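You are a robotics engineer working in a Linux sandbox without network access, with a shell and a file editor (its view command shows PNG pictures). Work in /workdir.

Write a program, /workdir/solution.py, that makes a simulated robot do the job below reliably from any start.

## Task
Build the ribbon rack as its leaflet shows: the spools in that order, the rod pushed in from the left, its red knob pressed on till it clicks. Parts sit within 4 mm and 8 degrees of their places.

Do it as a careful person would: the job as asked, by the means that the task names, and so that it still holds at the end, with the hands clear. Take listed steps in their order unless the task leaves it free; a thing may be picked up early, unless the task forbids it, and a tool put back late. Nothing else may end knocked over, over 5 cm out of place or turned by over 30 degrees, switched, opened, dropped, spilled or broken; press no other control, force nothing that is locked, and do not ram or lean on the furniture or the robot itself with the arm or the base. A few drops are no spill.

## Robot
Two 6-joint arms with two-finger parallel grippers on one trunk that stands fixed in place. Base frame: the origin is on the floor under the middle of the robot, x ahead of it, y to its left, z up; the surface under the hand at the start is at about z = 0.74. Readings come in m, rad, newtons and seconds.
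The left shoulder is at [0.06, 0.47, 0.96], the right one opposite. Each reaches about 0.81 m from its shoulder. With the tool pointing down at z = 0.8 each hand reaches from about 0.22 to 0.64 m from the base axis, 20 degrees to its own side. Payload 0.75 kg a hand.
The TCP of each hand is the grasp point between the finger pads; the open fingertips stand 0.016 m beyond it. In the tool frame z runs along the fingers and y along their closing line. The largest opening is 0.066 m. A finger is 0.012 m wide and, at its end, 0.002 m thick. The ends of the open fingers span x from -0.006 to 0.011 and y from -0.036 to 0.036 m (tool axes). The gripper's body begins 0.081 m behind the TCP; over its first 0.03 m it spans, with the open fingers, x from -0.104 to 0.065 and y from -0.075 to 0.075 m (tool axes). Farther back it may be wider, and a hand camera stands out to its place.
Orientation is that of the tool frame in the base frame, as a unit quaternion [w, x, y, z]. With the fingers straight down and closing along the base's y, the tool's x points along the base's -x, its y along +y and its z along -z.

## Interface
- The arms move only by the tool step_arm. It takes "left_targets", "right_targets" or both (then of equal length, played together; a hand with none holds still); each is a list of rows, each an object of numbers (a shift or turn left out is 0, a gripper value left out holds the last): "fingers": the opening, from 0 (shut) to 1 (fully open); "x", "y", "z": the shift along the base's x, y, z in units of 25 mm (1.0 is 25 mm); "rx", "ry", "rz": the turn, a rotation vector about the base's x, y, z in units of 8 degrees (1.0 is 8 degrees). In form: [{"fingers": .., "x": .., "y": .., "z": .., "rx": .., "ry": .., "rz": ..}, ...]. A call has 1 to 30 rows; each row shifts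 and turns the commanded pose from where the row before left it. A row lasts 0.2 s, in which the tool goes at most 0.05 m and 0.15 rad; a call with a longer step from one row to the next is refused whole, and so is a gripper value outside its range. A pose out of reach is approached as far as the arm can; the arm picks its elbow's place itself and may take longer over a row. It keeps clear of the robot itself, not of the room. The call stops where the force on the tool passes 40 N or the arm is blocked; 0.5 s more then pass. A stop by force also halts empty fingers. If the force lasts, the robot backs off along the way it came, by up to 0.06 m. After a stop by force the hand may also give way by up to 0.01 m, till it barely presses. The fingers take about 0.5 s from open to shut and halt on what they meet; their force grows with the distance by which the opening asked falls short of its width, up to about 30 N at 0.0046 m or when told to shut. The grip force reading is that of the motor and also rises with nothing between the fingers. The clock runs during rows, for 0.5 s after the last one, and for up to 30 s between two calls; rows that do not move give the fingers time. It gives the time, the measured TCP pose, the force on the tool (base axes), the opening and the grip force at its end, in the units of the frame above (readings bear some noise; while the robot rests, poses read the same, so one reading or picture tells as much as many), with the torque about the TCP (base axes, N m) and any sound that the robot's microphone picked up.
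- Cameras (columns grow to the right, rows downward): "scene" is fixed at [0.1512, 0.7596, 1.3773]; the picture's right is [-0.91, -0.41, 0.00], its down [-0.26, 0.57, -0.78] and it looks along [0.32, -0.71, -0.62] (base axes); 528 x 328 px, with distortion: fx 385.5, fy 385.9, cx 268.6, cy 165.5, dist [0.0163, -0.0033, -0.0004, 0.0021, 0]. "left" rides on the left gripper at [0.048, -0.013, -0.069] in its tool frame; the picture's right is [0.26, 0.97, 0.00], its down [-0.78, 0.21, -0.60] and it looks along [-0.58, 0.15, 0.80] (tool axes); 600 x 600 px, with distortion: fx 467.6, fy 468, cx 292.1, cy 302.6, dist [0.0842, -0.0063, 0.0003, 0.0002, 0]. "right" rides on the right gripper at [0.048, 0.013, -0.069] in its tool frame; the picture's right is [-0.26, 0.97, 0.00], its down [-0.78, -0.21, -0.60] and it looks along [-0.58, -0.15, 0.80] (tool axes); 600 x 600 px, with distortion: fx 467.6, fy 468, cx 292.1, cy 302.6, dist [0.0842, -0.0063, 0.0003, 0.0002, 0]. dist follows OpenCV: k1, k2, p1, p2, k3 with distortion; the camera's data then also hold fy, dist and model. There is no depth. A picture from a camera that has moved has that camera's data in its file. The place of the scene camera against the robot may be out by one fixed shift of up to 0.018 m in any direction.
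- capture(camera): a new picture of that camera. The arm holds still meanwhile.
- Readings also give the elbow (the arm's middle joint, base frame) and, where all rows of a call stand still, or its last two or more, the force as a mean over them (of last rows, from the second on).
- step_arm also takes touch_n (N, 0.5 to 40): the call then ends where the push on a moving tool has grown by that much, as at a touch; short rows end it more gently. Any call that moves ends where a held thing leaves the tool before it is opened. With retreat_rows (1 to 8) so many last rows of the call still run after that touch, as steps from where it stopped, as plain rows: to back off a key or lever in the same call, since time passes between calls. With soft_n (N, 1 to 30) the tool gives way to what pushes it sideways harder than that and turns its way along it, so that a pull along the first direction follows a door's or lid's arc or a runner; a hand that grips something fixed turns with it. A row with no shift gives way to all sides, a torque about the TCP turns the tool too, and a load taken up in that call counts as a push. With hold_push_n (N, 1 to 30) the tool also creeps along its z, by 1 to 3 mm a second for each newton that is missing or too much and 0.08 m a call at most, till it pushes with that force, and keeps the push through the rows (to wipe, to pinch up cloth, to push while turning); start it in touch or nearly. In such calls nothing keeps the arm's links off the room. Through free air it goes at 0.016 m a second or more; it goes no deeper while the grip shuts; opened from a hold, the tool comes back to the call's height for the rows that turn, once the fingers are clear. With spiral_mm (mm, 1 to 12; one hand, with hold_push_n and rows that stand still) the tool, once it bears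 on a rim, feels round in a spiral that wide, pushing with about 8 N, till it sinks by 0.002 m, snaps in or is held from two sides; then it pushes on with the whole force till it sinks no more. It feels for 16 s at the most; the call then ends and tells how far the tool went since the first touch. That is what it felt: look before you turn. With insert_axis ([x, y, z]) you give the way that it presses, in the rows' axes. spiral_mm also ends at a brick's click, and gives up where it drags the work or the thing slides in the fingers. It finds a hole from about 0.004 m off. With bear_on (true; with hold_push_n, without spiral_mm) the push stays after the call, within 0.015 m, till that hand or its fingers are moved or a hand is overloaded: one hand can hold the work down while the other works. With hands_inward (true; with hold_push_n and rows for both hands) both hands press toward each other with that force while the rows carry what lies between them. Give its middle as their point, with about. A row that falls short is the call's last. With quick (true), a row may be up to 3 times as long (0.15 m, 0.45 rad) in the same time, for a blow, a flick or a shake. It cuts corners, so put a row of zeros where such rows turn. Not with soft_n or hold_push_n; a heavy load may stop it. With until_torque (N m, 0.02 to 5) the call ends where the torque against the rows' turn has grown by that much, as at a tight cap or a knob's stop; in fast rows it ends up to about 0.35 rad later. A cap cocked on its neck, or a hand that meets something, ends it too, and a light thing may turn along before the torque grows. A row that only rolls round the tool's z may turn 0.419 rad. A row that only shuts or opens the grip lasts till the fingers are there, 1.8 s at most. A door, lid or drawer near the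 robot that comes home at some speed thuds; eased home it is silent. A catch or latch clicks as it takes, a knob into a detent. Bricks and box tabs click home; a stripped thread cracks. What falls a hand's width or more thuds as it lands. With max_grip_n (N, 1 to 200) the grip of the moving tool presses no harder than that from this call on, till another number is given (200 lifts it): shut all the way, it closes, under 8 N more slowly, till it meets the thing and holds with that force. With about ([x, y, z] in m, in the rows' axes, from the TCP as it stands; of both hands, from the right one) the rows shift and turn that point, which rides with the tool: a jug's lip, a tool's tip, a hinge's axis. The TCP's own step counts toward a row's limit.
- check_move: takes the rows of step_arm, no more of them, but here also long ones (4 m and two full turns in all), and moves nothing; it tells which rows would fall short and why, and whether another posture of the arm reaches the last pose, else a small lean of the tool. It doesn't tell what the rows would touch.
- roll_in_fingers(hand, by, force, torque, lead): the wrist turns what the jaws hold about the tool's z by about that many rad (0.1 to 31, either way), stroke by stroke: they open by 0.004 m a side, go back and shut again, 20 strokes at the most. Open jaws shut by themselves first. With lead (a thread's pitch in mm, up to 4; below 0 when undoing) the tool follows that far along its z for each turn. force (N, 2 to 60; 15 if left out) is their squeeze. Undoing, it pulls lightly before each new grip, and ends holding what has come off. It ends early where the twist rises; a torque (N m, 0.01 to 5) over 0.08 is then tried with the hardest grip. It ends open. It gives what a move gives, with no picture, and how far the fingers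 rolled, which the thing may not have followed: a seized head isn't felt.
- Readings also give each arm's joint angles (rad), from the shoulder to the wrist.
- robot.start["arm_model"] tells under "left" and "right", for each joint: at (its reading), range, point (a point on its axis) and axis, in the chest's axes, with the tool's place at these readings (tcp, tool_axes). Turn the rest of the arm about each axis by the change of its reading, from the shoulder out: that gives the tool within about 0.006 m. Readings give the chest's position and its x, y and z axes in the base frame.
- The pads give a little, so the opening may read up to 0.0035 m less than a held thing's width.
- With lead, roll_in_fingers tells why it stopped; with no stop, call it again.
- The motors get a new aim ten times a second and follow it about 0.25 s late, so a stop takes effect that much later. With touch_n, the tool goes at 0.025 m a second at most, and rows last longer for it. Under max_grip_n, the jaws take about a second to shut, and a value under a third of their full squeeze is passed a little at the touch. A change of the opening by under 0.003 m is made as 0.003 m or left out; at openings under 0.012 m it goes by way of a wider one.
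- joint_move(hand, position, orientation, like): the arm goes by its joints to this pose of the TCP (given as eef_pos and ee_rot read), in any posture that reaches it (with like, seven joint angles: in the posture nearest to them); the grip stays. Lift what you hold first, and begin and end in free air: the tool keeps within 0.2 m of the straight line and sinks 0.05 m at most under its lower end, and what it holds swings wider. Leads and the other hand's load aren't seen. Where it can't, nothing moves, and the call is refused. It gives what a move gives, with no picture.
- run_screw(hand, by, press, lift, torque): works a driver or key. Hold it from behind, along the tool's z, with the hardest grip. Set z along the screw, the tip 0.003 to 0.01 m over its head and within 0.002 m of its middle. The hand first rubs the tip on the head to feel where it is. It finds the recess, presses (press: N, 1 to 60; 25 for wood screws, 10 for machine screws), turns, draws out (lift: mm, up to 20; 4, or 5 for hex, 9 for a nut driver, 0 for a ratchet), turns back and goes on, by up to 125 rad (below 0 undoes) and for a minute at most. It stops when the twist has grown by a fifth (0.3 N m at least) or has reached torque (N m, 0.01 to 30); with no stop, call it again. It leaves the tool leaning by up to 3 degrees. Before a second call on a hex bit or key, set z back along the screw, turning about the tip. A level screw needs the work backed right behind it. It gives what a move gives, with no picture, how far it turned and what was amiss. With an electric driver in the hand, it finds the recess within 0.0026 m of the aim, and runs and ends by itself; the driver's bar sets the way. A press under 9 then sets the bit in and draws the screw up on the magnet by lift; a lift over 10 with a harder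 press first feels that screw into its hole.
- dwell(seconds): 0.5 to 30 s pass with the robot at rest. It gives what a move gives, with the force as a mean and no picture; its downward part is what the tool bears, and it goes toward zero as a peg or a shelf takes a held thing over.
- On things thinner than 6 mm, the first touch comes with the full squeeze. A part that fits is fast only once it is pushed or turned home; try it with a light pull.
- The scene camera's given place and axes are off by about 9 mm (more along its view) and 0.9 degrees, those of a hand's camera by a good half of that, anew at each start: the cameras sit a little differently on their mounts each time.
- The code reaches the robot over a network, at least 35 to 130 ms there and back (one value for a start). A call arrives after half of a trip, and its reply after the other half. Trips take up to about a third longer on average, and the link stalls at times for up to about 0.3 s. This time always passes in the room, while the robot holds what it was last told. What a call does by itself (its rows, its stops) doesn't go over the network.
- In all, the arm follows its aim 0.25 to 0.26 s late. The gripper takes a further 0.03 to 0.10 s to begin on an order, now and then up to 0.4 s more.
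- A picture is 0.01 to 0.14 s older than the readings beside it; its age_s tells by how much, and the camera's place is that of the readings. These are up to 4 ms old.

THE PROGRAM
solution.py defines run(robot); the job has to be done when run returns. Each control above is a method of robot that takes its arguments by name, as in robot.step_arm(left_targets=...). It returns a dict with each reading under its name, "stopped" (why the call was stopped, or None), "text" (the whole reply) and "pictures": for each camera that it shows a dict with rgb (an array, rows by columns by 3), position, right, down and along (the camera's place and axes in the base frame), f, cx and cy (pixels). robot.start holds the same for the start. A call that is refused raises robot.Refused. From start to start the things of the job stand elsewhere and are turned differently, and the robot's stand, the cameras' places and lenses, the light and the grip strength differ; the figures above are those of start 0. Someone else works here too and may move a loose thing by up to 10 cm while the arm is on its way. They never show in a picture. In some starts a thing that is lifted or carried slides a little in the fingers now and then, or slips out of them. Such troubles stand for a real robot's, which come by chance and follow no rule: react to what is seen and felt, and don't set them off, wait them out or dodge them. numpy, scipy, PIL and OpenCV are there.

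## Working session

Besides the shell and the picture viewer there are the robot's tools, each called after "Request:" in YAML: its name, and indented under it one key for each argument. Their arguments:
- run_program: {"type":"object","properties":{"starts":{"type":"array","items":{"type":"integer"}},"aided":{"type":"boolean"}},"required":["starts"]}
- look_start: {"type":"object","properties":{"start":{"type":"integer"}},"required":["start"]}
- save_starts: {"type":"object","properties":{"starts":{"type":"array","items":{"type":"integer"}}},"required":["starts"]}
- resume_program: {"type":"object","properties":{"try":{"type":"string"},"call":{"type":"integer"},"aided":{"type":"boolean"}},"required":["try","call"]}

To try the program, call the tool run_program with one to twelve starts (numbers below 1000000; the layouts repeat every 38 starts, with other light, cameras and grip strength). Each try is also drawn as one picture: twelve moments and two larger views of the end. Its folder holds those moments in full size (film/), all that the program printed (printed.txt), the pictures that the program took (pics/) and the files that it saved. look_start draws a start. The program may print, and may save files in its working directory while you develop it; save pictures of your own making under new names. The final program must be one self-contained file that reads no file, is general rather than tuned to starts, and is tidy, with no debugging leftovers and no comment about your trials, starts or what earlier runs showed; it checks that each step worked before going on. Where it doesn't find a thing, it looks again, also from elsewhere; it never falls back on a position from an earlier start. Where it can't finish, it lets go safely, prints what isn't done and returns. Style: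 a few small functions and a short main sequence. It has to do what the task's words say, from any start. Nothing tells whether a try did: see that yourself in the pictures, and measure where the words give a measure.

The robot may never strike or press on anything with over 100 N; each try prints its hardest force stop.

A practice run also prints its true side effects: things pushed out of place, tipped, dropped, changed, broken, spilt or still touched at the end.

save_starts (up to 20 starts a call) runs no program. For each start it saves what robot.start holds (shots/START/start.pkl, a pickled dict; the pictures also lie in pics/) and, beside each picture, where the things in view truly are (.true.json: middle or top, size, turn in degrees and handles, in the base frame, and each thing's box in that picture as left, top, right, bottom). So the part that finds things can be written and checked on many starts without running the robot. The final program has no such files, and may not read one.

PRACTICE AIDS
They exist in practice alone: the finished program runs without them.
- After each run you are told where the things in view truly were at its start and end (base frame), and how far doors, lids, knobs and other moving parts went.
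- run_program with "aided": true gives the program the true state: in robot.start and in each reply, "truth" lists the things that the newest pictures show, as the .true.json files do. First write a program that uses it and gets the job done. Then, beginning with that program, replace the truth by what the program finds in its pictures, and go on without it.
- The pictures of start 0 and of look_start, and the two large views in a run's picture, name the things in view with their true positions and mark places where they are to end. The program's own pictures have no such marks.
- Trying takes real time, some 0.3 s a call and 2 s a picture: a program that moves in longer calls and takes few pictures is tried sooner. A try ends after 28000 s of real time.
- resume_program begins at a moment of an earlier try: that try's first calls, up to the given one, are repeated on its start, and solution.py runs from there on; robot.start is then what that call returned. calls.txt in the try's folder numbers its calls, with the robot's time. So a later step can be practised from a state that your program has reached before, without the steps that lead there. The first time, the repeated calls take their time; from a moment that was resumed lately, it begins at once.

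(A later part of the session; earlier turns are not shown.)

```bash
cd /workdir; cat src/h_act.py src/i_main.py
```

```text
# ---------------------------------------------------------------- handling

def follow_rack(bench, arm, view):
    """Updates the rack's pose from a view; tells whether any of it was seen where it is believed to be."""
    base, seen = bench.base, False
    for part in [part for part in bench.known() if base in (part, part.parent)]:
        part.stir(*((0.7, 0.3) if part is base else (0.2, 0.3)))
        seen |= bench.observe(arm, view, part, loose=None if seen else base).match > 0
    return seen


def sight(bench, arm, part, mm, degrees):
    """Takes a picture to check and refine where a resting part is."""
    view = arm.look()
    bench.note_bare(arm, view)
    follow_rack(bench, arm, view)
    part.stir(mm, degrees)
    if not bench.observe(arm, view, part, 0.35, loose=part).match:
        raise Trouble(f'the {part.name} is not where it was expected')


def sight_load(bench, part):
    """Checks how a part sits in the hand: first with the other hand's camera, if that watches, then with its own.

    Tells whether the part and whether the rack showed.
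    """
    part.stir(1, 1.5)
    load = rack = False
    for arm in [arm for arm in bench.active() if not arm.load] + [part.parent]:
        view = arm.look()
        rack |= follow_rack(bench, arm, view)
        load |= bench.observe(arm, view, part, 0.45, loose=None if load else part).match > 0
    return load, rack


def grasp(bench, arm, part, index):
    """Closes a hand on a part, guided by two pictures on the way."""
    grip, width = part.kind.grips[index], part.kind.widths[index]
    arm.travel(part.pose @ grip @ shift(z=-75))
    sight(bench, arm, part, 5, 5)
    arm.glide(part.pose @ grip @ shift(z=-34), opening=width + PLAY)
    sight(bench, arm, part, 1, 1)
    arm.feed(part.pose @ grip, -arm.pose[:3, 2])
    if between(arm.pose, part.pose @ grip)[2] > 6 * MM:
        raise Trouble(f'the fingers did not get round the {part.name}')
    arm.grip(0)
    print('   gripped', arm.opening, (between(part.pose @ grip, arm.pose) * ([1e3] * 3 + [57.3] * 3)).round(1))
    if not -0.004 < arm.opening - width < 0.002:
        raise Trouble(f'the {part.name} was not gripped')
    part.attach(arm)
    part.loosen(doubt(part.local, PAD, (0.5, 2, 0.7), (2, 1, 2)))
    part.tie(arm, inv(grip), doubt(part.local, PAD, (20, 0.3, 20), (1.5, 20, 1)))
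    arm.load, arm.hold, part.handled, part.fell = part, index, True, None


def let_go(arm):
    """Eases off and opens the fingers a little."""
    arm.load = None
    arm.glide(arm.pose)
    arm.grip(arm.opening + PLAY)


def withdraw(arm):
    """Lets go and draws the fingers back."""
    let_go(arm)
    arm.glide(arm.pose @ shift(z=-30), speed=6)
    arm.glide(arm.pose @ shift(z=-45), opening=WIDEST)


def lodge(bench, part, out=0):
    """Takes it that a part is in the rack: in its place, or so many mm left of it."""
    place = part.place @ shift(y=out)
    part.reset(bench.base, place, doubt(place, place, 0.7, 0.3))
    part.stir(0.7, 1.5)


def leave(bench, part):
    """Lets go of a part that is in its place in the rack."""
    arm = part.parent
    lodge(bench, part)
    withdraw(arm)


def set_down(bench, leg):
    """Lowers the load onto the table."""
    arm, part = leg.arm, leg.part
    arm.travel(leg.tool(z=30))
    sight_load(bench, part)
    arm.glide(leg.tool(z=6))
    arm.glide(leg.tool(z=-2), speed=4, touching=True)
    print('   down', leg.miss().round(1))
    part.suppose(leg.spot, 3, 3)
    withdraw(arm)
    sight(bench, arm, part, 1, 1)


def pick_up(bench, leg):
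    """Takes a part and lifts it; out of the rack, it is drawn the way that it went in."""
    arm, part, entry = leg.arm, leg.part, leg.part.kind.entry
    print('   leg', part.name, leg.arm.side, round(leg.cost, 1), leg.spot is not None)
    way = bench.base.pose[:3, :3] @ (entry + 12 * unit(entry)) if part.parent else (0, 0, 30)
    bench.use(arm)
    grasp(bench, arm, part, leg.take)
    arm.glide(shift(*way) @ arm.pose, speed=8)


def fetch(bench, part):
    """Takes a part with the hand that is to fit it, by way of the table if that hand cannot reach it."""
    for _ in range(3):
        leg = plan(bench, part)
        pick_up(bench, leg)
        if leg.spot is None:
            return leg
        set_down(bench, leg)
    raise Trouble(f'the {part.name} could not be passed to the hand that fits it')


def fetch_early(bench):
    """Brings to the front the parts that the growing rack would shut off."""
    for part in bench.parts:
        if part.local is not None and shut_off(bench, part):
            bench.locate(part)
            if shut_off(bench, part):
                leg = plan(bench, part, its_turn=False)
                pick_up(bench, leg)
                set_down(bench, leg)


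def watch(bench, leg, y=0):
    """Turns the idle hand's camera on the load's way, y mm left of its place."""
    arm = bench.right if leg.arm is bench.left else bench.left
    point = (leg.goal() @ shift(y=y, z=15))[:3, 3]
    arm.travel(arm.vantage(point, 0.34, -50 * arm.sign, tilt=15, shun=leg.arm.pose))


def approach(bench, leg, aside=0, watched=0):
    """Carries the load till it hovers over its place, or so many mm left of it. A moved rack is looked for."""
    for _ in range(3):
        bench.use(leg.arm)
        leg.arm.travel(leg.arm.raised(leg.tool(y=aside)))
        watch(bench, leg, watched)
        load, rack = sight_load(bench, leg.part)
        if not load or leg.arm.strain(leg.tool()) == np.inf:
            raise Trouble(f'the {leg.part.name} has slipped in the fingers')
        if rack:
            return
        bench.locate(bench.base)
    raise Trouble('the rack is not where it was expected')


# ---------------------------------------------------------------- fitting

def put(bench, leg):
    """Lowers a plate, the bar or a spool into its place. Once inside it is not drawn out, lest it lift the rack."""
    arm, part, rim = leg.arm, leg.part, leg.part.kind.entry[2]
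    approach(bench, leg)
    for _ in range(5):
        arm.glide(leg.tool(z=rim + 14), speed=10)
        sight_load(bench, part)
        for _ in range(2):
            arm.feed(leg.tool(z=-2), leg.goal()[:3, 2], rim + 2, part.local)
            sight_load(bench, part)
            height = part.height_over(leg.goal())
            print('   down', leg.miss().round(1), round(height, 1))
            if not 3 < height < rim - 4:
                break
        if height < rim - 4:
            return leave(bench, part)
        print('on rim', part.name, leg.miss().round(1))
    arm.glide(leg.tool(z=rim + 14), speed=10)
    raise Trouble(f'the {part.name} does not go into its place')


def advance(bench, leg, out):
    """Feeds the rod on till its head is so many mm out; tells whether it got there.

    A tip that catches may slide the rack. It is wiggled in growing circles while the push is kept up.
    """
    arm = leg.arm
    arm.glide(leg.tool(y=out, z=0.5), speed=5)
    for radius in (0, 2, 3.5):
        if radius:
            ring = arc((0, 0.5), radius, 0, 360, 13) + [(0, 0.5)]
            arm.send(arm.rows([arm.joints(leg.tool(x, leg.miss()[1] - 2, z)) for x, z in ring]))
        bench.base.stir(2, 0.5)
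        sight_load(bench, leg.part)
        print('   out', out, leg.miss().round(1), _err(bench.base))
        if leg.miss()[1] < out + 6:
            return True
        print('rod caught', out, leg.miss().round(1))
    arm.glide(leg.tool(y=leg.miss()[1] + 20), speed=5)
    return False


def push_home(bench, leg):
    """Lets go of the rod, so that its tip is free to find the last hole, and pushes on its head with shut fingers."""
    def move(out, rise=0):
        arm.glide(leg.goal() @ shift(y=out, z=rise) @ behind, speed=4)

    def gap():
        return (inv(leg.goal()) @ arm.pose @ inv(behind))[1, 3] / MM

    arm, rod, start = leg.arm, leg.part, leg.miss()[1]
    behind = shift(y=15.5) @ leg.twin @ ROD.grips[leg.take]
    lodge(bench, rod, start)
    let_go(arm)
    move(start + 8)
    arm.grip(0)
    for rise in (0, -4, 4):
        for out in [out for out in (82, 46, 9, -2) if out < gap() - 8]:
            move(out, rise)
            lodge(bench, rod, max(0, gap()))
            bench.base.stir(2, 0.5)
            for looking in bench.active():
                follow_rack(bench, looking, looking.look())
            print('   push', out, round(gap(), 1), _err(bench.base), _err(rod))
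            if gap() > out + 5:
                print('rod caught free', out, round(gap(), 1))
                break
        else:
            return withdraw(arm)
        move(gap() + 16)
    raise Trouble('the rod does not go home')


def thread(bench, leg):
    """Pushes the rod in from the left, hole by hole, while the other hand's camera watches."""
    arm, rod, entry = leg.arm, leg.part, ROD.entry[1]
    approach(bench, leg, entry + 32, watched=40)
    for gap, rise in [(32, 10), (18, 0)]:
        arm.glide(leg.tool(y=entry + gap, z=rise))
        sight_load(bench, rod)
    arm.feed(leg.tool(y=entry - 4, z=0.5), leg.goal()[:3, 1], 6, rod.local @ shift(y=-201))
    print('   entry', (between(leg.goal(), rod.pose @ shift(y=-201)) * ([1e3] * 3 + [57.3] * 3)).round(1))
    if not all(advance(bench, leg, out) for out in (180, 154, 118)):
        arm.glide(leg.tool(y=entry + 15), speed=6)
        raise Trouble('the rod catches on its way')
    watch(bench, leg, -80)
    if advance(bench, leg, 82):
        advance(bench, leg, 46)
    push_home(bench, leg)


def squeeze(bench, starts, force):
    """Both hands press toward each other along the rod with a force; gives how much nearer they have come."""
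    def closed():
        return (starts[0] - starts[1] - bench.left.pose + bench.right.pose)[:3, 3] @ way

    way = bench.base.pose[:3, 1]
    rows = [arm.rows([arm.joints(pose(-arm.sign * way * closed() / 2) @ start) + arm.give(-arm.sign * way * force)])
            for arm, start in zip(bench.arms, starts)]
    left, right = (some + [{}] * (max(map(len, rows)) - len(some)) for some in rows)
    reply = bench.robot.step_arm(left_targets=left, right_targets=right)
    for arm in bench.arms:
        arm.take_in(reply, touching=True)
    print('   squeeze', force, [((a.pose - s)[:3, 3] * 1e3).round(1) for a, s in zip(bench.arms, starts)], round(closed() * 1e3, 1), reply.get('heard'))
    if reply['stopped']:
        raise Trouble(f'the arms stopped: {reply["stopped"]}')
    return closed()


def click(bench):
    """Presses harder step by step till the knob is heard to click, then tries it with a light pull."""
    starts = [arm.pose for arm in bench.arms]
    for force in range(2, 21, 2):
        squeeze(bench, starts, force)
        if 'snap' in bench.right.heard or 'click' in bench.right.heard:
            eased_off, pulled, _ = (squeeze(bench, starts, force) for force in (0, -3, 0))
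            return eased_off - pulled < 3 * MM
    squeeze(bench, starts, 0)
    return False


def press(bench, leg):
    """Presses the knob onto the rod's tip while the left hand holds the rod's head."""
    arm, knob, rod, entry = leg.arm, leg.part, bench.parts[-2], KNOB.entry[1]
    approach(bench, leg, entry - 35)
    arm.glide(leg.tool(y=entry - 35, z=8))
    costs = Relief(bench, rod).effort(bench.left, ROD, rod.pose[None] @ shift(y=5), ROD.final)
    grasp(bench, bench.left, rod, costs.argmin())
    try:
        for ahead, rise in [(0, 0.8), (0, 0.8), (1.5, 1.5), (-1.5, 1.5), (0, -1)]:
            arm.glide(leg.tool(y=entry - 15), speed=6)
            sight_load(bench, knob)
            arm.heard = ''
            arm.feed(leg.tool(ahead, -3, rise), -leg.goal()[:3, 1], -entry - 3, knob.local)
            print('   on', leg.miss().round(1))
            if leg.miss()[1] > entry + 1.5 and click(bench):
                return leave(bench, knob)
            print('no click')
        raise Trouble('the knob does not click')
    except Trouble:
        arm.glide(leg.tool(y=entry - 15), speed=6)
        raise
    finally:
        leave(bench, rod)


# ---------------------------------------------------------------- the job

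def rack_views(bench):
    """Pictures of the rack: from where the hands are, then from other sides."""
    for arm in bench.active():
        yield arm, arm.look()
    for arm, aside, heading in [(None, 0, 0), (bench.left, 0.05, -60), (bench.right, -0.05, 60), (None, 0, -30)]:
        point = bench.base.middle() + (0, aside, 0)
        arm = arm or bench.nearer(point)
        yield arm, bench.peer(arm, point, 0.27, heading)


def verify(bench):
    """Looks at the rack till its newest part has been seen in its place, and no other out of it."""
    base, doubtful, seen = bench.base, bench.fitted(), set()
    base.stir(2, 1)
    for arm, view in rack_views(bench):
        base.stir(0.7, 0.3)
        fit = bench.observe(arm, view, base, loose=base)
        if not fit.match:
            if fit.share > 0.3:
                bench.locate(base)
            continue
        for part in doubtful:
            part.stir(1, 1.5)
            fit = bench.observe(arm, view, part, loose=part)
            if fit.match:
                seen.add(part)
                print('   lies', part.name, (between(base.pose @ part.place, part.pose) * ([1e3] * 3 + [57.3] * 3)).round(1))
            if fit.match or fit.share > 0.5:
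                part.seated = bool(fit.match) and part.lies_at(base.pose @ part.place)
        doubtful = [part for part in doubtful if not part.seated]
        if not doubtful:
            return
    for part in doubtful:
        print(f'The {part.name} was not seen in its place.')
        if part not in seen and not pinned(bench, part):
            part.fall()


def recover(bench):
    """After a failed step, lays down what a hand still holds and draws the fingers back."""
    for arm in bench.arms:
        with suppress(Trouble):
            arm.send([{}])
            if arm.load and arm.opening > arm.load.kind.widths[arm.hold] - 4 * MM:
                bench.use(arm)
                set_down(bench, plan_rest(bench, arm))
        with suppress(Trouble):
            if arm.load:
                arm.load.fall()
            if arm.opening < WIDEST - 5 * MM:
                withdraw(arm)


def pinned(bench, part):
    """Whether a part is in the rack and cannot be taken out again."""
    pins = {PLATE: (BAR, ROD), BAR: (), SPOOL: (ROD,), ROD: (KNOB,), KNOB: (KNOB,)}[part.kind]
    return part.parent is bench.base and any(other.kind in pins for other in bench.fitted())


def build_in(bench, part):
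    """Finds, fetches and fits a part, unless it has fallen into its place."""
    if part.parent is None:
        bench.locate(part)
        if part.kind is not KNOB and part.lies_at(bench.base.pose @ part.place):
            return part.attach(bench.base)
    {ROD: thread, KNOB: press}.get(part.kind, put)(bench, fetch(bench, part))


def next_part(bench, early):
    """Looks over the work so far and gives the first part that is still to be fitted, if there is one."""
    if bench.base.local is None:
        bench.survey()
    if bench.fitted():
        verify(bench)
    elif early:
        fetch_early(bench)
    return next((part for part in bench.parts if not (part.seated or pinned(bench, part))), None)


def run(robot):
    bench, tried = Bench(robot), []
    for count in range(len(STEPS) + 12):
        try:
            part = next_part(bench, early=count < 4)
            if part is None or tried.count(part) == 6:
                break
            tried.append(part)
            build_in(bench, part)
        except (Trouble, robot.Refused) as trouble:
            print('Trouble:', trouble)
            recover(bench)
    for arm in bench.arms:
        with suppress(Trouble):
            arm.park(aside=0.2)
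    missing = [part.name for part in bench.parts if not part.seated]
    print('Not seen in place: ' + ', '.join(missing) if missing else 'The rack is built.')
```

```bash
cd /workdir; cat src/e_arm.py src/g_plan.py
```

```text
# ---------------------------------------------------------------- arms

UPPER_ARM, FOREARM, HAND, BEND = 0.3059, 0.3, 0.1997, 0.1958
SPAN = 0.595             # the farthest that the wrist is sent from the shoulder
STIFFNESS = np.array([80, 200, 200, 55, 60, 15])    # of the joints, in N m / rad
WIDEST = 0.066
HAND_SHAPE = hand_shape()
CLEAR = TABLE + 0.105    # all things on the table are lower than this


def upright(x, y, z, yaw=0, tilt=0):
    """A tool pose with the fingers down; a tilt swings their tips away from the camera."""
    return pose(np.stack(np.broadcast_arrays(x, y, z), -1)) @ turn('z', yaw) @ turn('y', 180 - np.asarray(tilt))


def camera_pose(picture):
    axes = Rotation.from_matrix(np.c_[picture['right'], picture['down'], picture['along']])
    return pose(np.array(picture['position']), axes.as_matrix())


def eased(rows):
    """Shares of the way after each row, starting and ending gently."""
    count = int(np.ceil(rows + min(3, 3 * np.sqrt(rows))))
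    middles = np.arange(max(1, count)) + 0.5
    speeds = np.minimum(1, np.minimum(middles, middles[::-1]) / 3)
    return np.cumsum(speeds) / speeds.sum()


class Arm(Frame):
    """The true pose of a hand. Its unknowns are the errors of the joint readings."""

    def __init__(self, robot, belief, side):
        super().__init__(belief)
        self.robot, self.side, self.sign = robot, side, 1 if side == 'left' else -1
        self.shoulder = np.array([0.06, 0.47 * self.sign, 0.96])
        self.errors, self.sense = np.zeros(6), np.zeros(6)
        self.load, self.hold, self.parked, self.gauged, self.heard = None, None, False, False, ''
        self.angles = self.inverse(self.reading(robot.start))
        self.aim, self.opening = self.angles + self.lag(self.angles), robot.start[side + '_opening']
        self.mount = inv(self.forward(self.angles)[0]) @ camera_pose(robot.start['pictures'][side])
        self.camera = Frame(belief, self, self.mount)
        self.loosen(np.diag(np.array([1.5, 1.5, 1.5, 3, 2.5, 2]) * DEG) ** 2)
        self.camera.loosen(doubt(self.mount, self.mount, 5, 0.5))

    def forward(self, angles):
        """The tool's pose at these joint angles, and its slopes in the tool's axes."""
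        waist = spin('z', angles[0])
        forearm = waist @ spin('y', angles[1] + angles[2])
        rolled = forearm @ spin('z', angles[3])
        tool = rolled @ spin('y', angles[4]) @ spin('z', angles[5])
        elbow = self.shoulder + UPPER_ARM * (waist @ spin('y', angles[1] + BEND))[:, 2]
        wrist = elbow + FOREARM * forearm[:, 2]
        tip = wrist + HAND * tool[:, 2]
        axes = np.array([waist[:, 2], waist[:, 1], waist[:, 1], forearm[:, 2], rolled[:, 1], tool[:, 2]])
        levers = tip - [self.shoulder, self.shoulder, elbow, wrist, wrist, wrist]
        return pose(tip, tool), np.c_[np.cross(axes, levers) @ tool, axes @ tool].T

    def wrist(self, T):
        return T[..., :3, 3] - HAND * T[..., :3, 2] - self.shoulder

    def inverse(self, T, span=UPPER_ARM + FOREARM):
        x, y, z = np.moveaxis(self.wrist(T), -1, 0)
        square = np.minimum(x * x + y * y + z * z, span ** 2)
        elbow = np.arccos(np.clip((square - UPPER_ARM ** 2 - FOREARM ** 2) / (2 * UPPER_ARM * FOREARM), -1, 1))
        waist = np.arctan2(y, x)
        upper = np.arctan2(np.hypot(x, y), z) - np.arctan2(FOREARM * np.sin(elbow), UPPER_ARM + FOREARM * np.cos(elbow))
        R = spin('y', -upper - elbow) @ spin('z', -waist) @ T[..., :3, :3]
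        return np.stack([waist, upper - BEND, elbow + BEND, np.arctan2(R[..., 1, 2], R[..., 0, 2]),
                         np.arccos(np.clip(R[..., 2, 2], -1, 1)), np.arctan2(R[..., 2, 1], -R[..., 2, 0])], -1)

    def joints(self, T):
        """The joints' readings at which the tool truly is at T."""
        return self.inverse(T, SPAN) - self.errors

    def strain(self, T):
        """How awkward tool poses are for this arm; infinite where it cannot take them."""
        angles, span = np.abs(self.inverse(T) - self.errors), norm(self.wrist(T), axis=-1)
        able = ((span < 0.59) & (span > 0.16) & (angles[..., 3] < 2) & (angles[..., 5] < 2.9)
                & (angles[..., 4] > 0.3) & (angles[..., 4] < 2.1))
        return np.where(able, (np.maximum(0, span - 0.56) / 0.025) ** 2 + (angles[..., 5] / 2.9) ** 6
                        + (np.maximum(0, 0.6 - angles[..., 4]) / 0.25) ** 2, np.inf)

    @property
    def pose(self):
        return self.forward(self.angles + self.errors)[0]

    def slopes(self):
        return self.forward(self.angles + self.errors)[1] @ super().slopes()

    def correct(self, step):
        self.errors += step

    def reading(self, reply):
        rotation = Rotation.from_quat(np.roll(reply[self.side + '_ee_rot'], -1)).as_matrix()
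        return pose(np.array(reply[self.side + '_eef_pos']), rotation)

    def note(self, T):
        """Takes in a reading of the tool's pose. The joints' errors drift as the arm moves."""
        angles = self.inverse(T)
        self.loosen(np.eye(6) * 4e-6 * norm(angles - self.angles))
        self.angles = angles

    def look(self):
        picture = self.robot.capture(camera=self.side)['pictures'][self.side]
        self.note(camera_pose(picture) @ inv(self.mount))
        return View(picture)

    def lag(self, angles):
        """How far the joints stay behind their aim, by sag and by friction against their last movement."""
        lever = norm(self.wrist(self.forward(angles)[0])[:2])
        return (np.array([0, -46 * lever, -7, 0, 0, 0]) + self.sense * (3.6, 22 * lever, 4, 2, 1.5, 4.7)) / 1000

    def rows(self, path):
        """The rows that lead the joints through a list of angles, allowing for their lag."""
        rows, turned = [], self.angles.copy()
        for angles in path:
            moves = abs(angles - turned) > 0.0015
            self.sense[moves], turned[moves] = np.sign(angles - turned)[moves], angles[moves]
            before, self.aim = self.forward(self.aim)[0], angles + self.lag(angles)
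            after = self.forward(self.aim)[0]
            rotation = Rotation.from_matrix(after[:3, :3] @ before[:3, :3].T).as_rotvec()
            steps = np.r_[(after - before)[:3, 3] / 0.025, rotation / (8 * DEG)]
            count = int(max(norm(steps[:3]) / 1.9, norm(steps[3:]) / 1.03)) + 1
            rows += [dict(zip(('x', 'y', 'z', 'rx', 'ry', 'rz'), (steps / count).tolist())) for _ in range(count)]
        return rows

    def take_in(self, reply, touching):
        """Notes where a move ended. In touch the joints trail their aim by more than the lag, so the aim is kept."""
        self.note(self.reading(reply))
        self.opening, self.heard = reply[self.side + '_opening'], self.heard + str(reply.get('heard') or '')
        if reply['stopped'] or not touching:
            self.aim = self.angles + self.lag(self.angles)

    def send(self, rows, touching=False, opening=None):
        if opening is not None:
            rows[0]['fingers'] = min(1.0, float(opening / WIDEST))
        for first in range(0, len(rows), 30):
            reply = self.robot.step_arm(**{self.side + '_targets': rows[first:first + 30]})
            self.take_in(reply, touching or first + 30 < len(rows))
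            if reply['stopped']:
                raise Trouble(f'the {self.side} arm stopped: {reply["stopped"]}')

    def line(self, T, speed):
        """Joint angles along a straight way to T, at a speed in mm a row."""
        start, step = self.pose, between(self.pose, T)
        shares = eased(max(norm(step[:3]) / (speed * MM), norm(step[3:]) / 0.08))
        return self.joints(start @ twist(shares[:, None] * step))

    def curve(self, start, T):
        """Joint angles along the joints' direct way from some angles to T."""
        change = self.joints(T) - start
        poses = [self.forward(start + share * change)[0] for share in np.linspace(0, 1, 11)]
        rows = 10 * max(max(norm(step[:3]) / 0.034, norm(step[3:]) / 0.115) for step in map(between, poses, poses[1:]))
        return start + eased(rows)[:, None] * change

    def glide(self, T, speed=15, touching=False, opening=None):
        self.send(self.rows(self.line(T, speed)), touching, opening)

    def feed(self, T, side, rim=0, tip=np.eye(4)):
        """Brings the tool to T from one side, in short steps that trim out what the joints' friction leaves over.

        A tip that rides on the tool is kept in line till it is past a rim, so many mm short of its goal; from
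        there on the hole guides it. The feed ends early where the tool is held up.
        """
        trim, gaps, wanted = np.zeros(3), [], None
        while len(gaps) < 36:
            miss = ((self.pose - T) @ tip)[:3, 3] / MM
            gap = miss @ side
            gaps.append(gap)
            astray, guided, behind = miss - gap * side, gap < rim - 3, 0 if wanted is None else gap - wanted
            stalled = len(gaps) > 4 and gaps[-4] - gap < 0.7 and not 0 < rim < gap - 4
            if gap < 1 or stalled and (gap < 2.5 or trim @ side < -4.5):
                break
            trim = np.clip(trim - 0.5 * (behind * side + astray * (not guided)), -6, 6)
            in_line = norm(astray) < 0.8 + 0.03 * len(gaps)
            wanted = max(gap - (5 if guided else 3 if in_line else 2), rim if gap > rim - 1 and not in_line else 0)
            self.send(self.rows([self.joints(shift(*trim + wanted * side) @ T)]), touching=True)
            print('   feed', miss.round(1))

    def give(self, force):
        """How far the joints' aim must lie beyond them for the tool to press with a force."""
        T, slopes = self.forward(self.angles)
        return force @ T[:3, :3] @ slopes[:3] / STIFFNESS

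    def raised(self, T):
        """T, lifted so that the hand and its load clear all things on the table, even if the load sags."""
        load = carry(self.load.local, self.load.kind.shape.corners) if self.load else np.zeros((0, 3))
        points = carry(T, np.r_[load, [(0, 0, 0.02)]])
        lowest = (points[:, 2] - 0.25 * norm(points[:, :2] - T[:2, 3], axis=1)).min()
        return shift(z=max(0, CLEAR - lowest) / MM) @ T

    def travel(self, T):
        """Goes up, across and down to T; empty fingers open on the way."""
        path, above = list(self.line(self.raised(self.pose), 25)), self.raised(T)
        path += list(self.curve(path[-1], above))
        path += list(self.curve(path[-1], T))
        self.parked = False
        self.send(self.rows(path), opening=None if self.load else WIDEST)

    def vantage(self, point, distance, heading=0, tilt=-15, either_way=False, shun=None):
        """A pose from which the camera sees a point, as near to a given heading and tilt as the arm allows.

        It keeps its distance from a hand whose pose is given as shun.
        """
        yaws, tilts, farther = np.meshgrid(np.arange(-135, 136, 15), np.arange(-20, 31, 5), [1, 1.15, 1.3, 1.5])
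        poses = upright(0, 0, 0, yaws, tilts)
        ray = distance * farther[..., None, None] * (0, -0.08, 1)
        poses[..., :3, 3] = point - carry(poses @ self.camera.local, ray)[..., 0, :]
        poses[..., 2, 3] = np.maximum(poses[..., 2, 3], CLEAR + 0.02)
        astray = (yaws - heading + 90) % 180 - 90 if either_way else yaws - heading
        cost = self.strain(poses) + (astray / 25) ** 2 + ((tilts - tilt) / 20) ** 2 + 20 * (farther - 1)
        cost[poses[..., 0, 3] < 0.21] = np.inf
        if shun is not None:
            apart = norm(((poses - shun) @ shift(z=-95))[..., :3, 3], axis=-1)
            cost += (np.maximum(0, 0.235 - apart) / 0.012) ** 2
        if cost.min() == np.inf:
            raise Trouble(f'the {self.side} hand cannot look at {point.round(2)}')
        return self.raised(poses.reshape(-1, 4, 4)[cost.argmin()])

    def park(self, aside=0.46):
        self.travel(upright(0.31, aside * self.sign, 0.99))
        self.parked = True

    def fingers(self):
        return finger_shape(self.opening)

    def grip(self, opening):
        self.send([{}], True, opening)


# ---------------------------------------------------------------- choosing arm, grip and where to set down

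PLAY = 8 * MM            # how much wider than a part the fingers open round it
GRAZE = 50               # the cost of a grip in which the hand might brush against something
FINGERS = np.r_[finger_shape(0).corners, finger_shape(0).points[::9]]
BODY = MM * np.array(box(np.linspace(-104, 65, 5), np.linspace(-75, 75, 5), [-81]) + box((-104, 65), (-75, 75), [-111])
                     + box((30, 72), (-35, 0, 35), [-55]))


def cells(points):
    index = np.clip(np.rint((points[..., :2] - GRID[0, 0]) / CELL).astype(int), 0, np.array(GRID.shape[:2]) - 1)
    return index[..., 0], index[..., 1]


def widened(image, mm):
    size = 2 * round(mm * MM / CELL) + 1
    return cv2.dilate(np.float32(image), cv2.getStructuringElement(cv2.MORPH_ELLIPSE, (size, size)))


class Relief:
    """The heights of all that a hand must keep off while it handles a part."""

    def __init__(self, bench, part, more=()):
        self.known = self.heights(bench.obstacles(part) + list(more))
        explained = widened(np.maximum(self.known, self.heights([(part.kind.shape, part.pose)])) > TABLE + MM, 35)
        strange = widened(-widened(bench.bare + explained > 0, 3), 6) == 0
        self.known[GRID[..., 0] < 0.181] = 0.85    # the robot's own platform
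        self.solid = -widened(-self.known, 3)
        self.wary = np.maximum(widened(self.known, 5), strange * (TABLE + 0.085))
        self.free = widened((self.known > TABLE + MM) | (widened(bench.bare, 3) == 0), 15) == 0

    @staticmethod
    def heights(things):
        heights = np.full(GRID.shape[:2], TABLE, np.float32)
        solids = [carry(T, solid) for shape, T in things for solid in shape.solids]
        for corners in sorted(solids, key=lambda corners: corners[:, 2].max()):
            paint(heights, [(corners[:, :2] - GRID[0, 0])[:, ::-1] / CELL], corners[:, 2].max())
        return heights

    def effort(self, arm, kind, places, allowed=True):
        """The cost of each of a kind's grips on a part at each of some places; infinite if it cannot be taken."""
        cost = np.full((len(places), len(kind.grips)), np.inf)
        usable = np.flatnonzero(allowed & ((places[0] @ kind.grips)[:, 2, 2] < -np.cos(52 * DEG)))
        T = places[:, None] @ kind.grips[usable]
        tilt, lean = np.arcsin(-T[..., 2, 0]) / DEG, np.arcsin(T[..., 2, 1]) / DEG
        value = arm.strain(T) + ((tilt - kind.tilt) / 25) ** 2 + (lean / 15) ** 2 + 1.5 * (kind.widths[usable] > 0.04)
        able = np.nonzero(np.isfinite(value))
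        apart = (kind.widths[usable][able[1], None, None] + PLAY) / 2 * np.sign(FINGERS) * (0, 1, 0)
        points = np.concatenate([carry(T[able], FINGERS + apart), carry(T[able], BODY)], 1)
        for heights, extra in [(self.wary, 2), (self.known, GRAZE), (self.solid, np.inf)]:
            value[able] += np.where((points[..., 2] < heights[cells(points)]).any(1), extra, 0)
        cost[:, usable] = value
        return cost

    def spots(self, kind):
        """Poses between the arms in which a part can be set down."""
        x, y, yaw = np.mgrid[250:480:30, -160:260:30, 0:360:15].reshape(3, -1)
        poses = pose(np.c_[x, y, 0 * x] * MM) @ turn('z', yaw) @ kind.rests[0]
        return poses[self.free[cells(carry(poses, kind.shape.points[::8]))].all(1)]


class Leg:
    """One arm's carrying of a part: to a spot on the table, or into the rack if there is no spot."""

    def __init__(self, cost, bench, part, arm, take, leave, spot=None):
        self.cost, self.base, self.part, self.arm, self.take, self.spot = cost, bench.base, part, arm, take, spot
        self.twin = part.kind.grips[leave] @ inv(part.kind.grips[take])

    def goal(self):
        return self.base.pose @ self.part.place if self.spot is None else self.spot

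    def tool(self, x=0, y=0, z=0):
        """The tool's pose that brings the part to an offset from its goal, turned whichever way suits the grip."""
        return self.goal() @ shift(x, y, z) @ self.twin @ inv(self.part.local)

    def miss(self):
        """How far the part is off its goal, in mm along the goal's axes."""
        return between(self.goal(), self.part.pose)[:3] / MM


def shut_off(bench, part):
    """Whether the hands might not get at a part where it lies, once the parts before it are in the rack."""
    built = [(other.kind.shape, bench.base.pose @ other.place) for other in bench.parts[:bench.parts.index(part)]]
    relief = Relief(bench, part, built)
    places = pose(MM * np.array(box((-3, 3), (-3, 3), [0]))) @ part.pose
    return np.min([relief.effort(arm, part.kind, places) for arm in bench.arms], (0, 2)).max() > GRAZE


def plan(bench, part, its_turn=True):
    """The next leg of the easiest way to get a part into the rack; before its turn, that ends on the table."""
    kind, relief = part.kind, Relief(bench, part)
    goal = bench.base.pose @ part.place @ shift(y=5 * np.sign(kind.entry[1]))
    take, fit, legs = {}, {}, []
    for arm in bench.arms:
        take[arm] = relief.effort(arm, kind, part.pose[None])[0]
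        fit[arm] = relief.effort(arm, kind, goal[None], kind.final & (arm.side in kind.fitters))[0]
        fit[arm] += arm.strain(goal @ shift(*kind.entry) @ kind.grips) / 2
        costs = take[arm][:, None] + kind.unlike + fit[arm] + (0 if its_turn else np.inf)
        legs.append(Leg(costs.min(), bench, part, arm, *np.unravel_index(costs.argmin(), costs.shape)))
    spots = relief.spots(kind) if min(leg.cost for leg in legs) > 4 else []
    if len(spots):
        onward = np.inf
        for arm in bench.arms:
            finish = (kind.unlike + fit[arm]).min(1)
            onward = np.minimum(onward, (relief.effort(arm, kind, spots, np.isfinite(finish)) + finish).min(1))
        for arm in bench.arms:
            fetch = take[arm][:, None] + kind.unlike
            costs = fetch.min(0) + relief.effort(arm, kind, spots, np.isfinite(fetch.min(0))) + onward[:, None] + 3
            spot, leave = np.unravel_index(costs.argmin(), costs.shape)
            legs.append(Leg(costs.min(), bench, part, arm, fetch[:, leave].argmin(), leave, spots[spot]))
    leg = min(legs, key=lambda leg: leg.cost)
    if leg.cost == np.inf:
        raise Trouble(f'no hand can get at the {part.name}')
    return leg


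def plan_rest(bench, arm):
    """The leg that lays an arm's load on the table again."""
    part, relief = arm.load, Relief(bench, arm.load)
    spots = relief.spots(part.kind)
    costs = relief.effort(arm, part.kind, spots, part.kind.unlike[arm.hold] == 0) if len(spots) else np.array(np.inf)
    if costs.min() == np.inf:
        raise Trouble(f'there is no room to lay the {part.name} down')
    spot, leave = np.unravel_index(costs.argmin(), costs.shape)
    return Leg(costs.min(), bench, part, arm, arm.hold, leave, spots[spot])
```

```bash
cd /workdir; cat src/f_bench.py src/d_belief.py
```

```text
# ---------------------------------------------------------------- the parts on the table

WORK_AREA = 0.48    # things farther than this from the base belong to other kits
# Where to look for a missing part: distance ahead, distance to either side of the base, and heading.
SWEEP = [(0.28, 0.05, 90), (0.42, 0.22, 0), (0.27, 0.25, 90), (0.57, 0.12, 0), (0.42, 0.04, 0), (0.42, 0.36, 0),
         (0.56, 0.28, 45)]


class Part(Frame):
    """A part rides on a hand while it is held and on the base once it is fitted."""

    def __init__(self, belief, name, kind, colour, place=None):
        super().__init__(belief)
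        self.name, self.kind, self.colour, self.place = name, kind, colour, place
        self.holder = self.fell = None
        self.handled = self.missed = self.seated = False

    def loosen(self, spread):
        """A round part's roll about its own axis is left as it is."""
        keep = np.array([1, 1, 1, 1, self.kind not in (SPOOL, ROD, KNOB), 1])
        super().loosen(spread * keep * keep[:, None])

    def stir(self, mm, degrees):
        """Allows for the part having moved: between the fingers, in the rack or on the table."""
        if isinstance(self.parent, Arm):
            self.loosen(doubt(self.local, PAD, (mm, mm / 20, mm), (degrees / 10, degrees, degrees / 10)))
        elif self.parent and self.kind is ROD:
            self.loosen(doubt(self.local, self.local, (mm / 8, mm, mm / 8), degrees / 25))
        elif self.parent:
            self.loosen(doubt(self.local, self.local, mm, degrees))
        else:
            self.loosen(doubt(self.local, pose(self.local[:3, 3]), (mm, mm, 0), (0, 0, degrees)))

    def middle(self):
        corners = self.kind.shape.corners
        return carry(self.pose, (corners.min(0) + corners.max(0))[None] / 2)[0]

    def strayed(self):
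        """Whether the part may no longer lie the way that it came."""
        return self.handled or self.missed

    def askew(self, points):
        """Whether the part may lie at any angle and on other things at these points, as it fell near them."""
        return self.fell is not None and norm(points[..., :2] - self.fell[:2], axis=-1) < 0.13

    def rolls(self):
        """The turns to try on an eight-sided part that neither the fingers nor the table hold by a flat."""
        free = isinstance(self.parent, Part) or self.askew(self.middle()) or abs(self.pose[2, 1]) > 0.7
        return turn('y', [0, -11, 11, 22] if free and self.kind in (ROD, KNOB) else [0])

    def rests(self):
        """The ways to lie that are worth looking for, each with the cells of the GRID where it is."""
        upright, *others = self.kind.rests
        if self.kind.nest and not self.handled:
            upright = shift(z=4) @ upright
        rests = [(rest, True) for rest in [upright] + others * self.strayed()]
        if self.fell is not None:
            tilts = [np.eye(4), *turn('x', [-28, 28]), *turn('y', [-28, 28])]
            rests += [(shift(z=rise) @ pose(rest[:3, 3], (tilt @ rest)[:3, :3]), self.askew(GRID))
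                      for rest in self.kind.rests for tilt in tilts for rise in (6, 28)]
        return rests

    def nested(self):
        return self.kind.nest and not self.handled and abs(self.local[2, 1]) < 0.5

    def suppose(self, T, mm, degrees):
        """Takes it that the part rests at T, give or take a slide and a turn."""
        self.parent, self.local = None, T
        height, tilt = (10, 15) if self.askew(self.middle()) else (1.5, 2.5) if self.nested() else (0.4, 0.3)
        self.reset(None, T, doubt(T, pose(T[:3, 3]), (mm, mm, height), (tilt, tilt, degrees)))
        if self.nested():
            self.holder = T

    def forget(self):
        self.parent, self.local, self.seated = None, None, False
        if not self.handled:
            self.holder = None

    def fall(self):
        """Takes it that the part lies somewhere beneath where it was."""
        self.fell, self.seated = self.middle(), False
        self.suppose(shift(z=(TABLE - self.middle()[2]) / MM + 25) @ self.pose, 40, 30)

    def height_over(self, T):
        """How many mm the part's higher end stands over where a pose has it."""
        miss = inv(T) @ self.pose
        return (miss[2, 3] + (miss[2, 1] * self.kind.shape.corners[:, 1]).max()) / MM

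    def lies_at(self, T):
        miss = inv(T) @ self.pose
        return max(norm(miss[:2, 3]) / MM, self.height_over(T)) < 3.2 and self.kind.misturn(miss) < 7 * DEG


def levelled(T, rest):
    """The pose nearest to T that rests on the table in a given way."""
    R = T[:3, :3] @ rest[:3, :3].T
    return pose(T[:3, 3] * (1, 1, 0), spin('z', np.arctan2(R[1, 0] - R[0, 1], R[0, 0] + R[1, 1]))) @ rest


def heading_of(direction):
    return np.arctan2(direction[1], direction[0]) / DEG


def overlap(part, T, other, U):
    return other.kind.shape.holds(carry(inv(U) @ T, part.kind.shape.points), 8 * MM).mean() > 0.3


class Bench:
    """Both arms, the base and the parts, and the looking that keeps their poses up to date."""

    def __init__(self, robot):
        self.robot, self.belief = robot, Belief(5 + len(STEPS))
        self.left, self.right = self.arms = [Arm(robot, self.belief, side) for side in SIDES]
        self.base = Part(self.belief, 'base', BASE, 'blue')
        self.parts = [Part(self.belief, *step) for step in STEPS]
        self.bare = np.zeros(GRID.shape[:2], bool)

    def known(self, but=None):
        return [part for part in [self.base] + self.parts if part is not but and part.local is not None
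                and (part.parent is not self.base or self.base.local is not None)]

    def fitted(self):
        return [part for part in self.parts if part.parent is self.base]

    def active(self, but=None):
        return [arm for arm in self.arms if arm is not but and not arm.parked]

    def obstacles(self, but=None):
        holders = [(part.kind.nest, part.holder) for part in self.parts if part.holder is not None]
        return [(part.kind.shape, part.pose) for part in self.known(but)] + holders

    def fit(self, arm, view, shape, colour, guess, slopes, screens=()):
        """Fits a shape that is expected at a pose in the camera's frame; also gives the filter's update."""
        prior = slopes @ self.belief.spread @ slopes.T + doubt(guess, guess, 0.2, 0.15)
        fit = Fit(view, shape, colour, guess, prior, [(other, inv(arm.camera.pose) @ T) for other, T in screens])
        step = between(guess, fit.pose)
        fit.surprise = step @ inv(prior) @ step
        if fit.surprise > 60:
            fit.match = fit.outline = 0
        return fit, lambda: self.belief.update(slopes, prior, step, fit.spread)

    def gauge(self, arm, view):
        """Finds the camera's place on the hand from the fingers' outline."""
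        fit, update = self.fit(arm, view, finger_shape(arm.opening, -34), 'black', *arm.seen_by(arm.camera))
        if fit.outline > 0.93:
            update()
            arm.gauged = True

    def fit_part(self, arm, view, part):
        screens = self.obstacles(part) + [(arm.fingers(), arm.pose)]
        for other in self.active(but=arm):
            screens += [(other.fingers(), other.pose), (HAND_SHAPE, other.pose)]
        guess, slopes = part.seen_by(arm.camera)
        results = [self.fit(arm, view, part.kind.shape, part.colour, guess @ roll, adjoint(inv(roll)) @ slopes, screens)
                   for roll in part.rolls()]
        return max(results, key=lambda result: result[0].merit())

    def observe(self, arm, view, part, least=0.55, loose=None):
        """Refines a part's pose from a view. Gives the fit, with a match of 0 if the view doesn't bear it out.

        If the view is better explained by a jolt to a loose thing (the part, or what it rides on) or to the
        arm that looks, that is believed.
        """
        fit, update = self.fit_part(arm, view, part)
        if loose and fit.share > 0.12 and fit.merit() < 0.75:
            spread = self.belief.spread.copy()
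            loose.stir(6, 6)
            arm.loosen(np.eye(6) * (0.3 * DEG) ** 2)
            jolted = self.fit_part(arm, view, part)
            if jolted[0].match > least and jolted[0].merit() > fit.merit() + 0.15:
                fit, update = jolted
                print('   jolt', loose.name)
            else:
                self.belief.spread = spread
        if fit.match < least or fit.share < 0.12:
            fit.match = 0
            return fit
        update()
        if part.nested():
            part.holder = part.pose
        return fit

    def discover(self, arm, view, parts):
        """Looks for parts anywhere in a view. Where several guesses fit one patch, the best has it.

        Of the two plates, one that has been handled goes first, as only that one can have left its holder.
        """
        guesses, claimed = [], [(part, part.pose) for part in self.known() if part not in parts]
        for part in parts:
            riders = [other for other in self.parts if other.parent is part]
            for rest, area in part.rests():
                for T in candidates(view, arm.camera.pose, part, riders, rest, area):
                    part.suppose(T, 40, 30)
                    if self.base.local is not None and norm(part.middle() - self.base.middle()) > WORK_AREA:
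                        continue
                    fit = self.fit_part(arm, view, part)[0]
                    if min(fit.match, fit.apart) > 0.6 and fit.share > 0.3:
                        T = arm.camera.pose @ fit.pose
                        T = T if part.askew(part.middle()) else levelled(T, rest)
                        rank = fit.outline + fit.detail + 0.2 * (part.kind is PLATE and part.handled)
                        guesses.append((rank, fit, part, T, 0.3 if riders else 0.5))
            part.forget()
        for _, fit, part, T, share in sorted(guesses, key=lambda guess: -guess[0]):
            if part.local is None and not any(other.colour == part.colour and overlap(part, T, other, U)
                                              for other, U in claimed):
                claimed.append((part, T))
                part.suppose(T, 40, 10)
                clear = fit.outline * fit.detail * fit.apart > part.kind.clarity * (0.8 if part.strayed() else 1)
                if not (clear and fit.share > share and self.observe(arm, view, part, 0.6).match):
                    part.forget()

    def scan(self, arm, view):
        """Refines what is known, looks for what is not, and notes where the table is bare.

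        Rod and bar look alike: they serve as no landmarks, and while one is missing the other is judged anew.
        """
        if not arm.gauged:
            self.gauge(arm, view)
        for part in self.known():
            loose = part.parent is None and part is not self.base
            rivals = [other for other in self.parts if other.colour == part.colour and other.kind is not part.kind]
            if loose and rivals:
                part.stir(3, 2)
            fit = self.observe(arm, view, part, loose=None if part.parent else part)
            if loose and fit.share > 0.6 and (not fit.match or any(other.local is None for other in rivals)):
                part.forget()
        for group in ([self.base], self.parts):
            self.discover(arm, view, [part for part in group if part.local is None])
        self.note_bare(arm, view)

    def note_bare(self, arm, view):
        self.bare |= view.from_above(view.shows('table'), arm.camera.pose, TABLE) > 0.9

    def use(self, arm):
        """Makes room for an arm to work."""
        for other in self.active(but=arm):
            other.park()

    def peer(self, arm, *args, **options):
        T = arm.vantage(*args, **options)
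        self.use(arm)
        arm.travel(T)
        return arm.look()

    def nearer(self, point):
        """The empty hand to look at a point with; near the middle, the one that is out already."""
        return max(self.arms, key=lambda arm: (not arm.load, point[1] * arm.sign - 0.12 * arm.parked))

    def search(self, wanted, points, distance=0.38):
        """Looks at one point after another till the wanted parts are found."""
        for x, y, heading in points:
            if all(part.local is not None for part in wanted):
                return
            point = np.array([x, y, TABLE])
            arm = self.nearer(point)
            with suppress(Trouble):
                self.scan(arm, self.peer(arm, point, distance, heading, either_way=True))

    def surroundings(self):
        y = 0.05 if self.base.local is None else self.base.pose[1, 3]
        return [(x, y + side * aside, heading) for x, aside, heading in SWEEP for side in (-1, 1)]

    def locate(self, part):
        """Finds a part afresh, in a view that is centred on it."""
        long = part.kind in (BAR, ROD)
        distance = 0.19 + part.kind.length / 2
        for attempt in range(4):
            self.search([part], self.surroundings())
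            if part.local is None:
                part.missed = True
                break
            point, arm = part.middle(), self.nearer(part.middle())
            heading = heading_of(part.pose[:, 1]) if long else -20 * arm.sign
            view = self.peer(arm, point, distance, heading + (0, 0, 40, -40)[attempt], either_way=True)
            part.forget()
            self.scan(arm, view)
            if part.local is None:
                self.search([part], [(*point[:2], 0), (*point[:2], 90)])
            elif norm(part.middle() - point) < 0.055 and (part.kind is not KNOB or self.orient_knob(arm, part)):
                return
        raise Trouble(f'the {part.name} was not found')

    def orient_knob(self, arm, knob):
        """Looks at an end of the knob to tell which one has the hole."""
        view = self.peer(arm, knob.middle(), 0.2, heading_of(knob.pose[:, 1]), tilt=10, either_way=True)
        knob.forget()
        self.discover(arm, view, [knob])
        if knob.local is None:
            return False
        T = inv(arm.camera.pose) @ knob.pose
        facing = unit(inv(T)[:3, 3])[1]
        middle, rim = (sample(view.log[..., 0], view.pixels(carry(T, np.array(ring) * MM))).mean()
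                       for ring in (lathe([(10 * np.sign(facing), radius)], 12) for radius in (1.5, 7.8)))
        if (middle < rim - 0.2) != (facing > 0):
            knob.suppose(knob.pose @ turn('z', 180), 3, 5)
        return abs(facing) > 0.35

    def survey(self):
        """Calibrates both arms on their own fingers and on the base, and looks round."""
        for arm in self.arms:
            self.scan(arm, arm.look())
        self.search([self.base], [(0.45, y, 0) for y in (0.05, -0.1, 0.2, -0.25)])
        self.locate(self.base)
        for arm in sorted(self.arms, key=lambda arm: arm.parked):
            middle = self.base.middle()
            for x, y, distance, heading in [(0, 0, 0.26, -70), (-0.03, 0.22, 0.36, 0), (-0.16, 0.08, 0.38, -75)]:
                with suppress(Trouble):
                    self.scan(arm, self.peer(arm, middle + (x, y * arm.sign, 0), distance, heading * arm.sign))


# ---------------------------------------------------------------- what is believed

class Belief:
    """An error-state Kalman filter over frames, each with six unknowns."""

    def __init__(self, count):
        self.frames, self.spread = [], np.zeros((6 * count, 6 * count))

    def enrol(self, frame):
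        self.frames.append(frame)
        return slice(6 * len(self.frames) - 6, 6 * len(self.frames))

    def update(self, slopes, prior, step, posterior):
        """Takes in that a pose with these slopes and this prior was found a step away."""
        gain = self.spread @ slopes.T @ inv(prior)
        self.spread -= gain @ (prior - posterior) @ gain.T
        self.spread = (self.spread + self.spread.T) / 2
        for frame in self.frames:
            frame.correct(gain[frame.block] @ step)


class Frame:
    """An uncertain pose that rides on a parent frame, or lies in the room if it has none."""

    def __init__(self, belief, parent=None, local=None):
        self.belief, self.block, self.parent, self.local = belief, belief.enrol(self), parent, local

    def correct(self, step):
        if self.local is not None:
            self.local = self.local @ twist(step)

    @property
    def pose(self):
        return self.parent.pose @ self.local if self.parent else self.local

    def slopes(self):
        """How the pose changes, in its own axes, with the filter's unknowns."""
        own = np.eye(len(self.belief.spread))[self.block]
        return own + adjoint(inv(self.local)) @ self.parent.slopes() if self.parent else own

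    def seen_by(self, other):
        if other is None:
            return self.pose, self.slopes()
        T = inv(other.pose) @ self.pose
        return T, self.slopes() - adjoint(inv(T)) @ other.slopes()

    def loosen(self, spread):
        self.belief.spread[self.block, self.block] += spread

    def reset(self, parent, local, spread):
        self.parent, self.local = parent, local
        self.belief.spread[self.block] = self.belief.spread[:, self.block] = 0
        self.loosen(spread)

    def attach(self, parent):
        change = np.eye(len(self.belief.spread))
        self.local, change[self.block] = self.seen_by(parent)
        self.parent, self.belief.spread = parent, change @ self.belief.spread @ change.T

    def tie(self, other, T, spread):
        """Takes in that this frame lies at T in another one, to within a covariance."""
        now, slopes = self.seen_by(other)
        prior = slopes @ self.belief.spread @ slopes.T + 1e-12 * np.eye(6)
        gain = prior @ inv(prior + spread)
        self.belief.update(slopes, prior, gain @ between(now, T), prior - gain @ prior)
```

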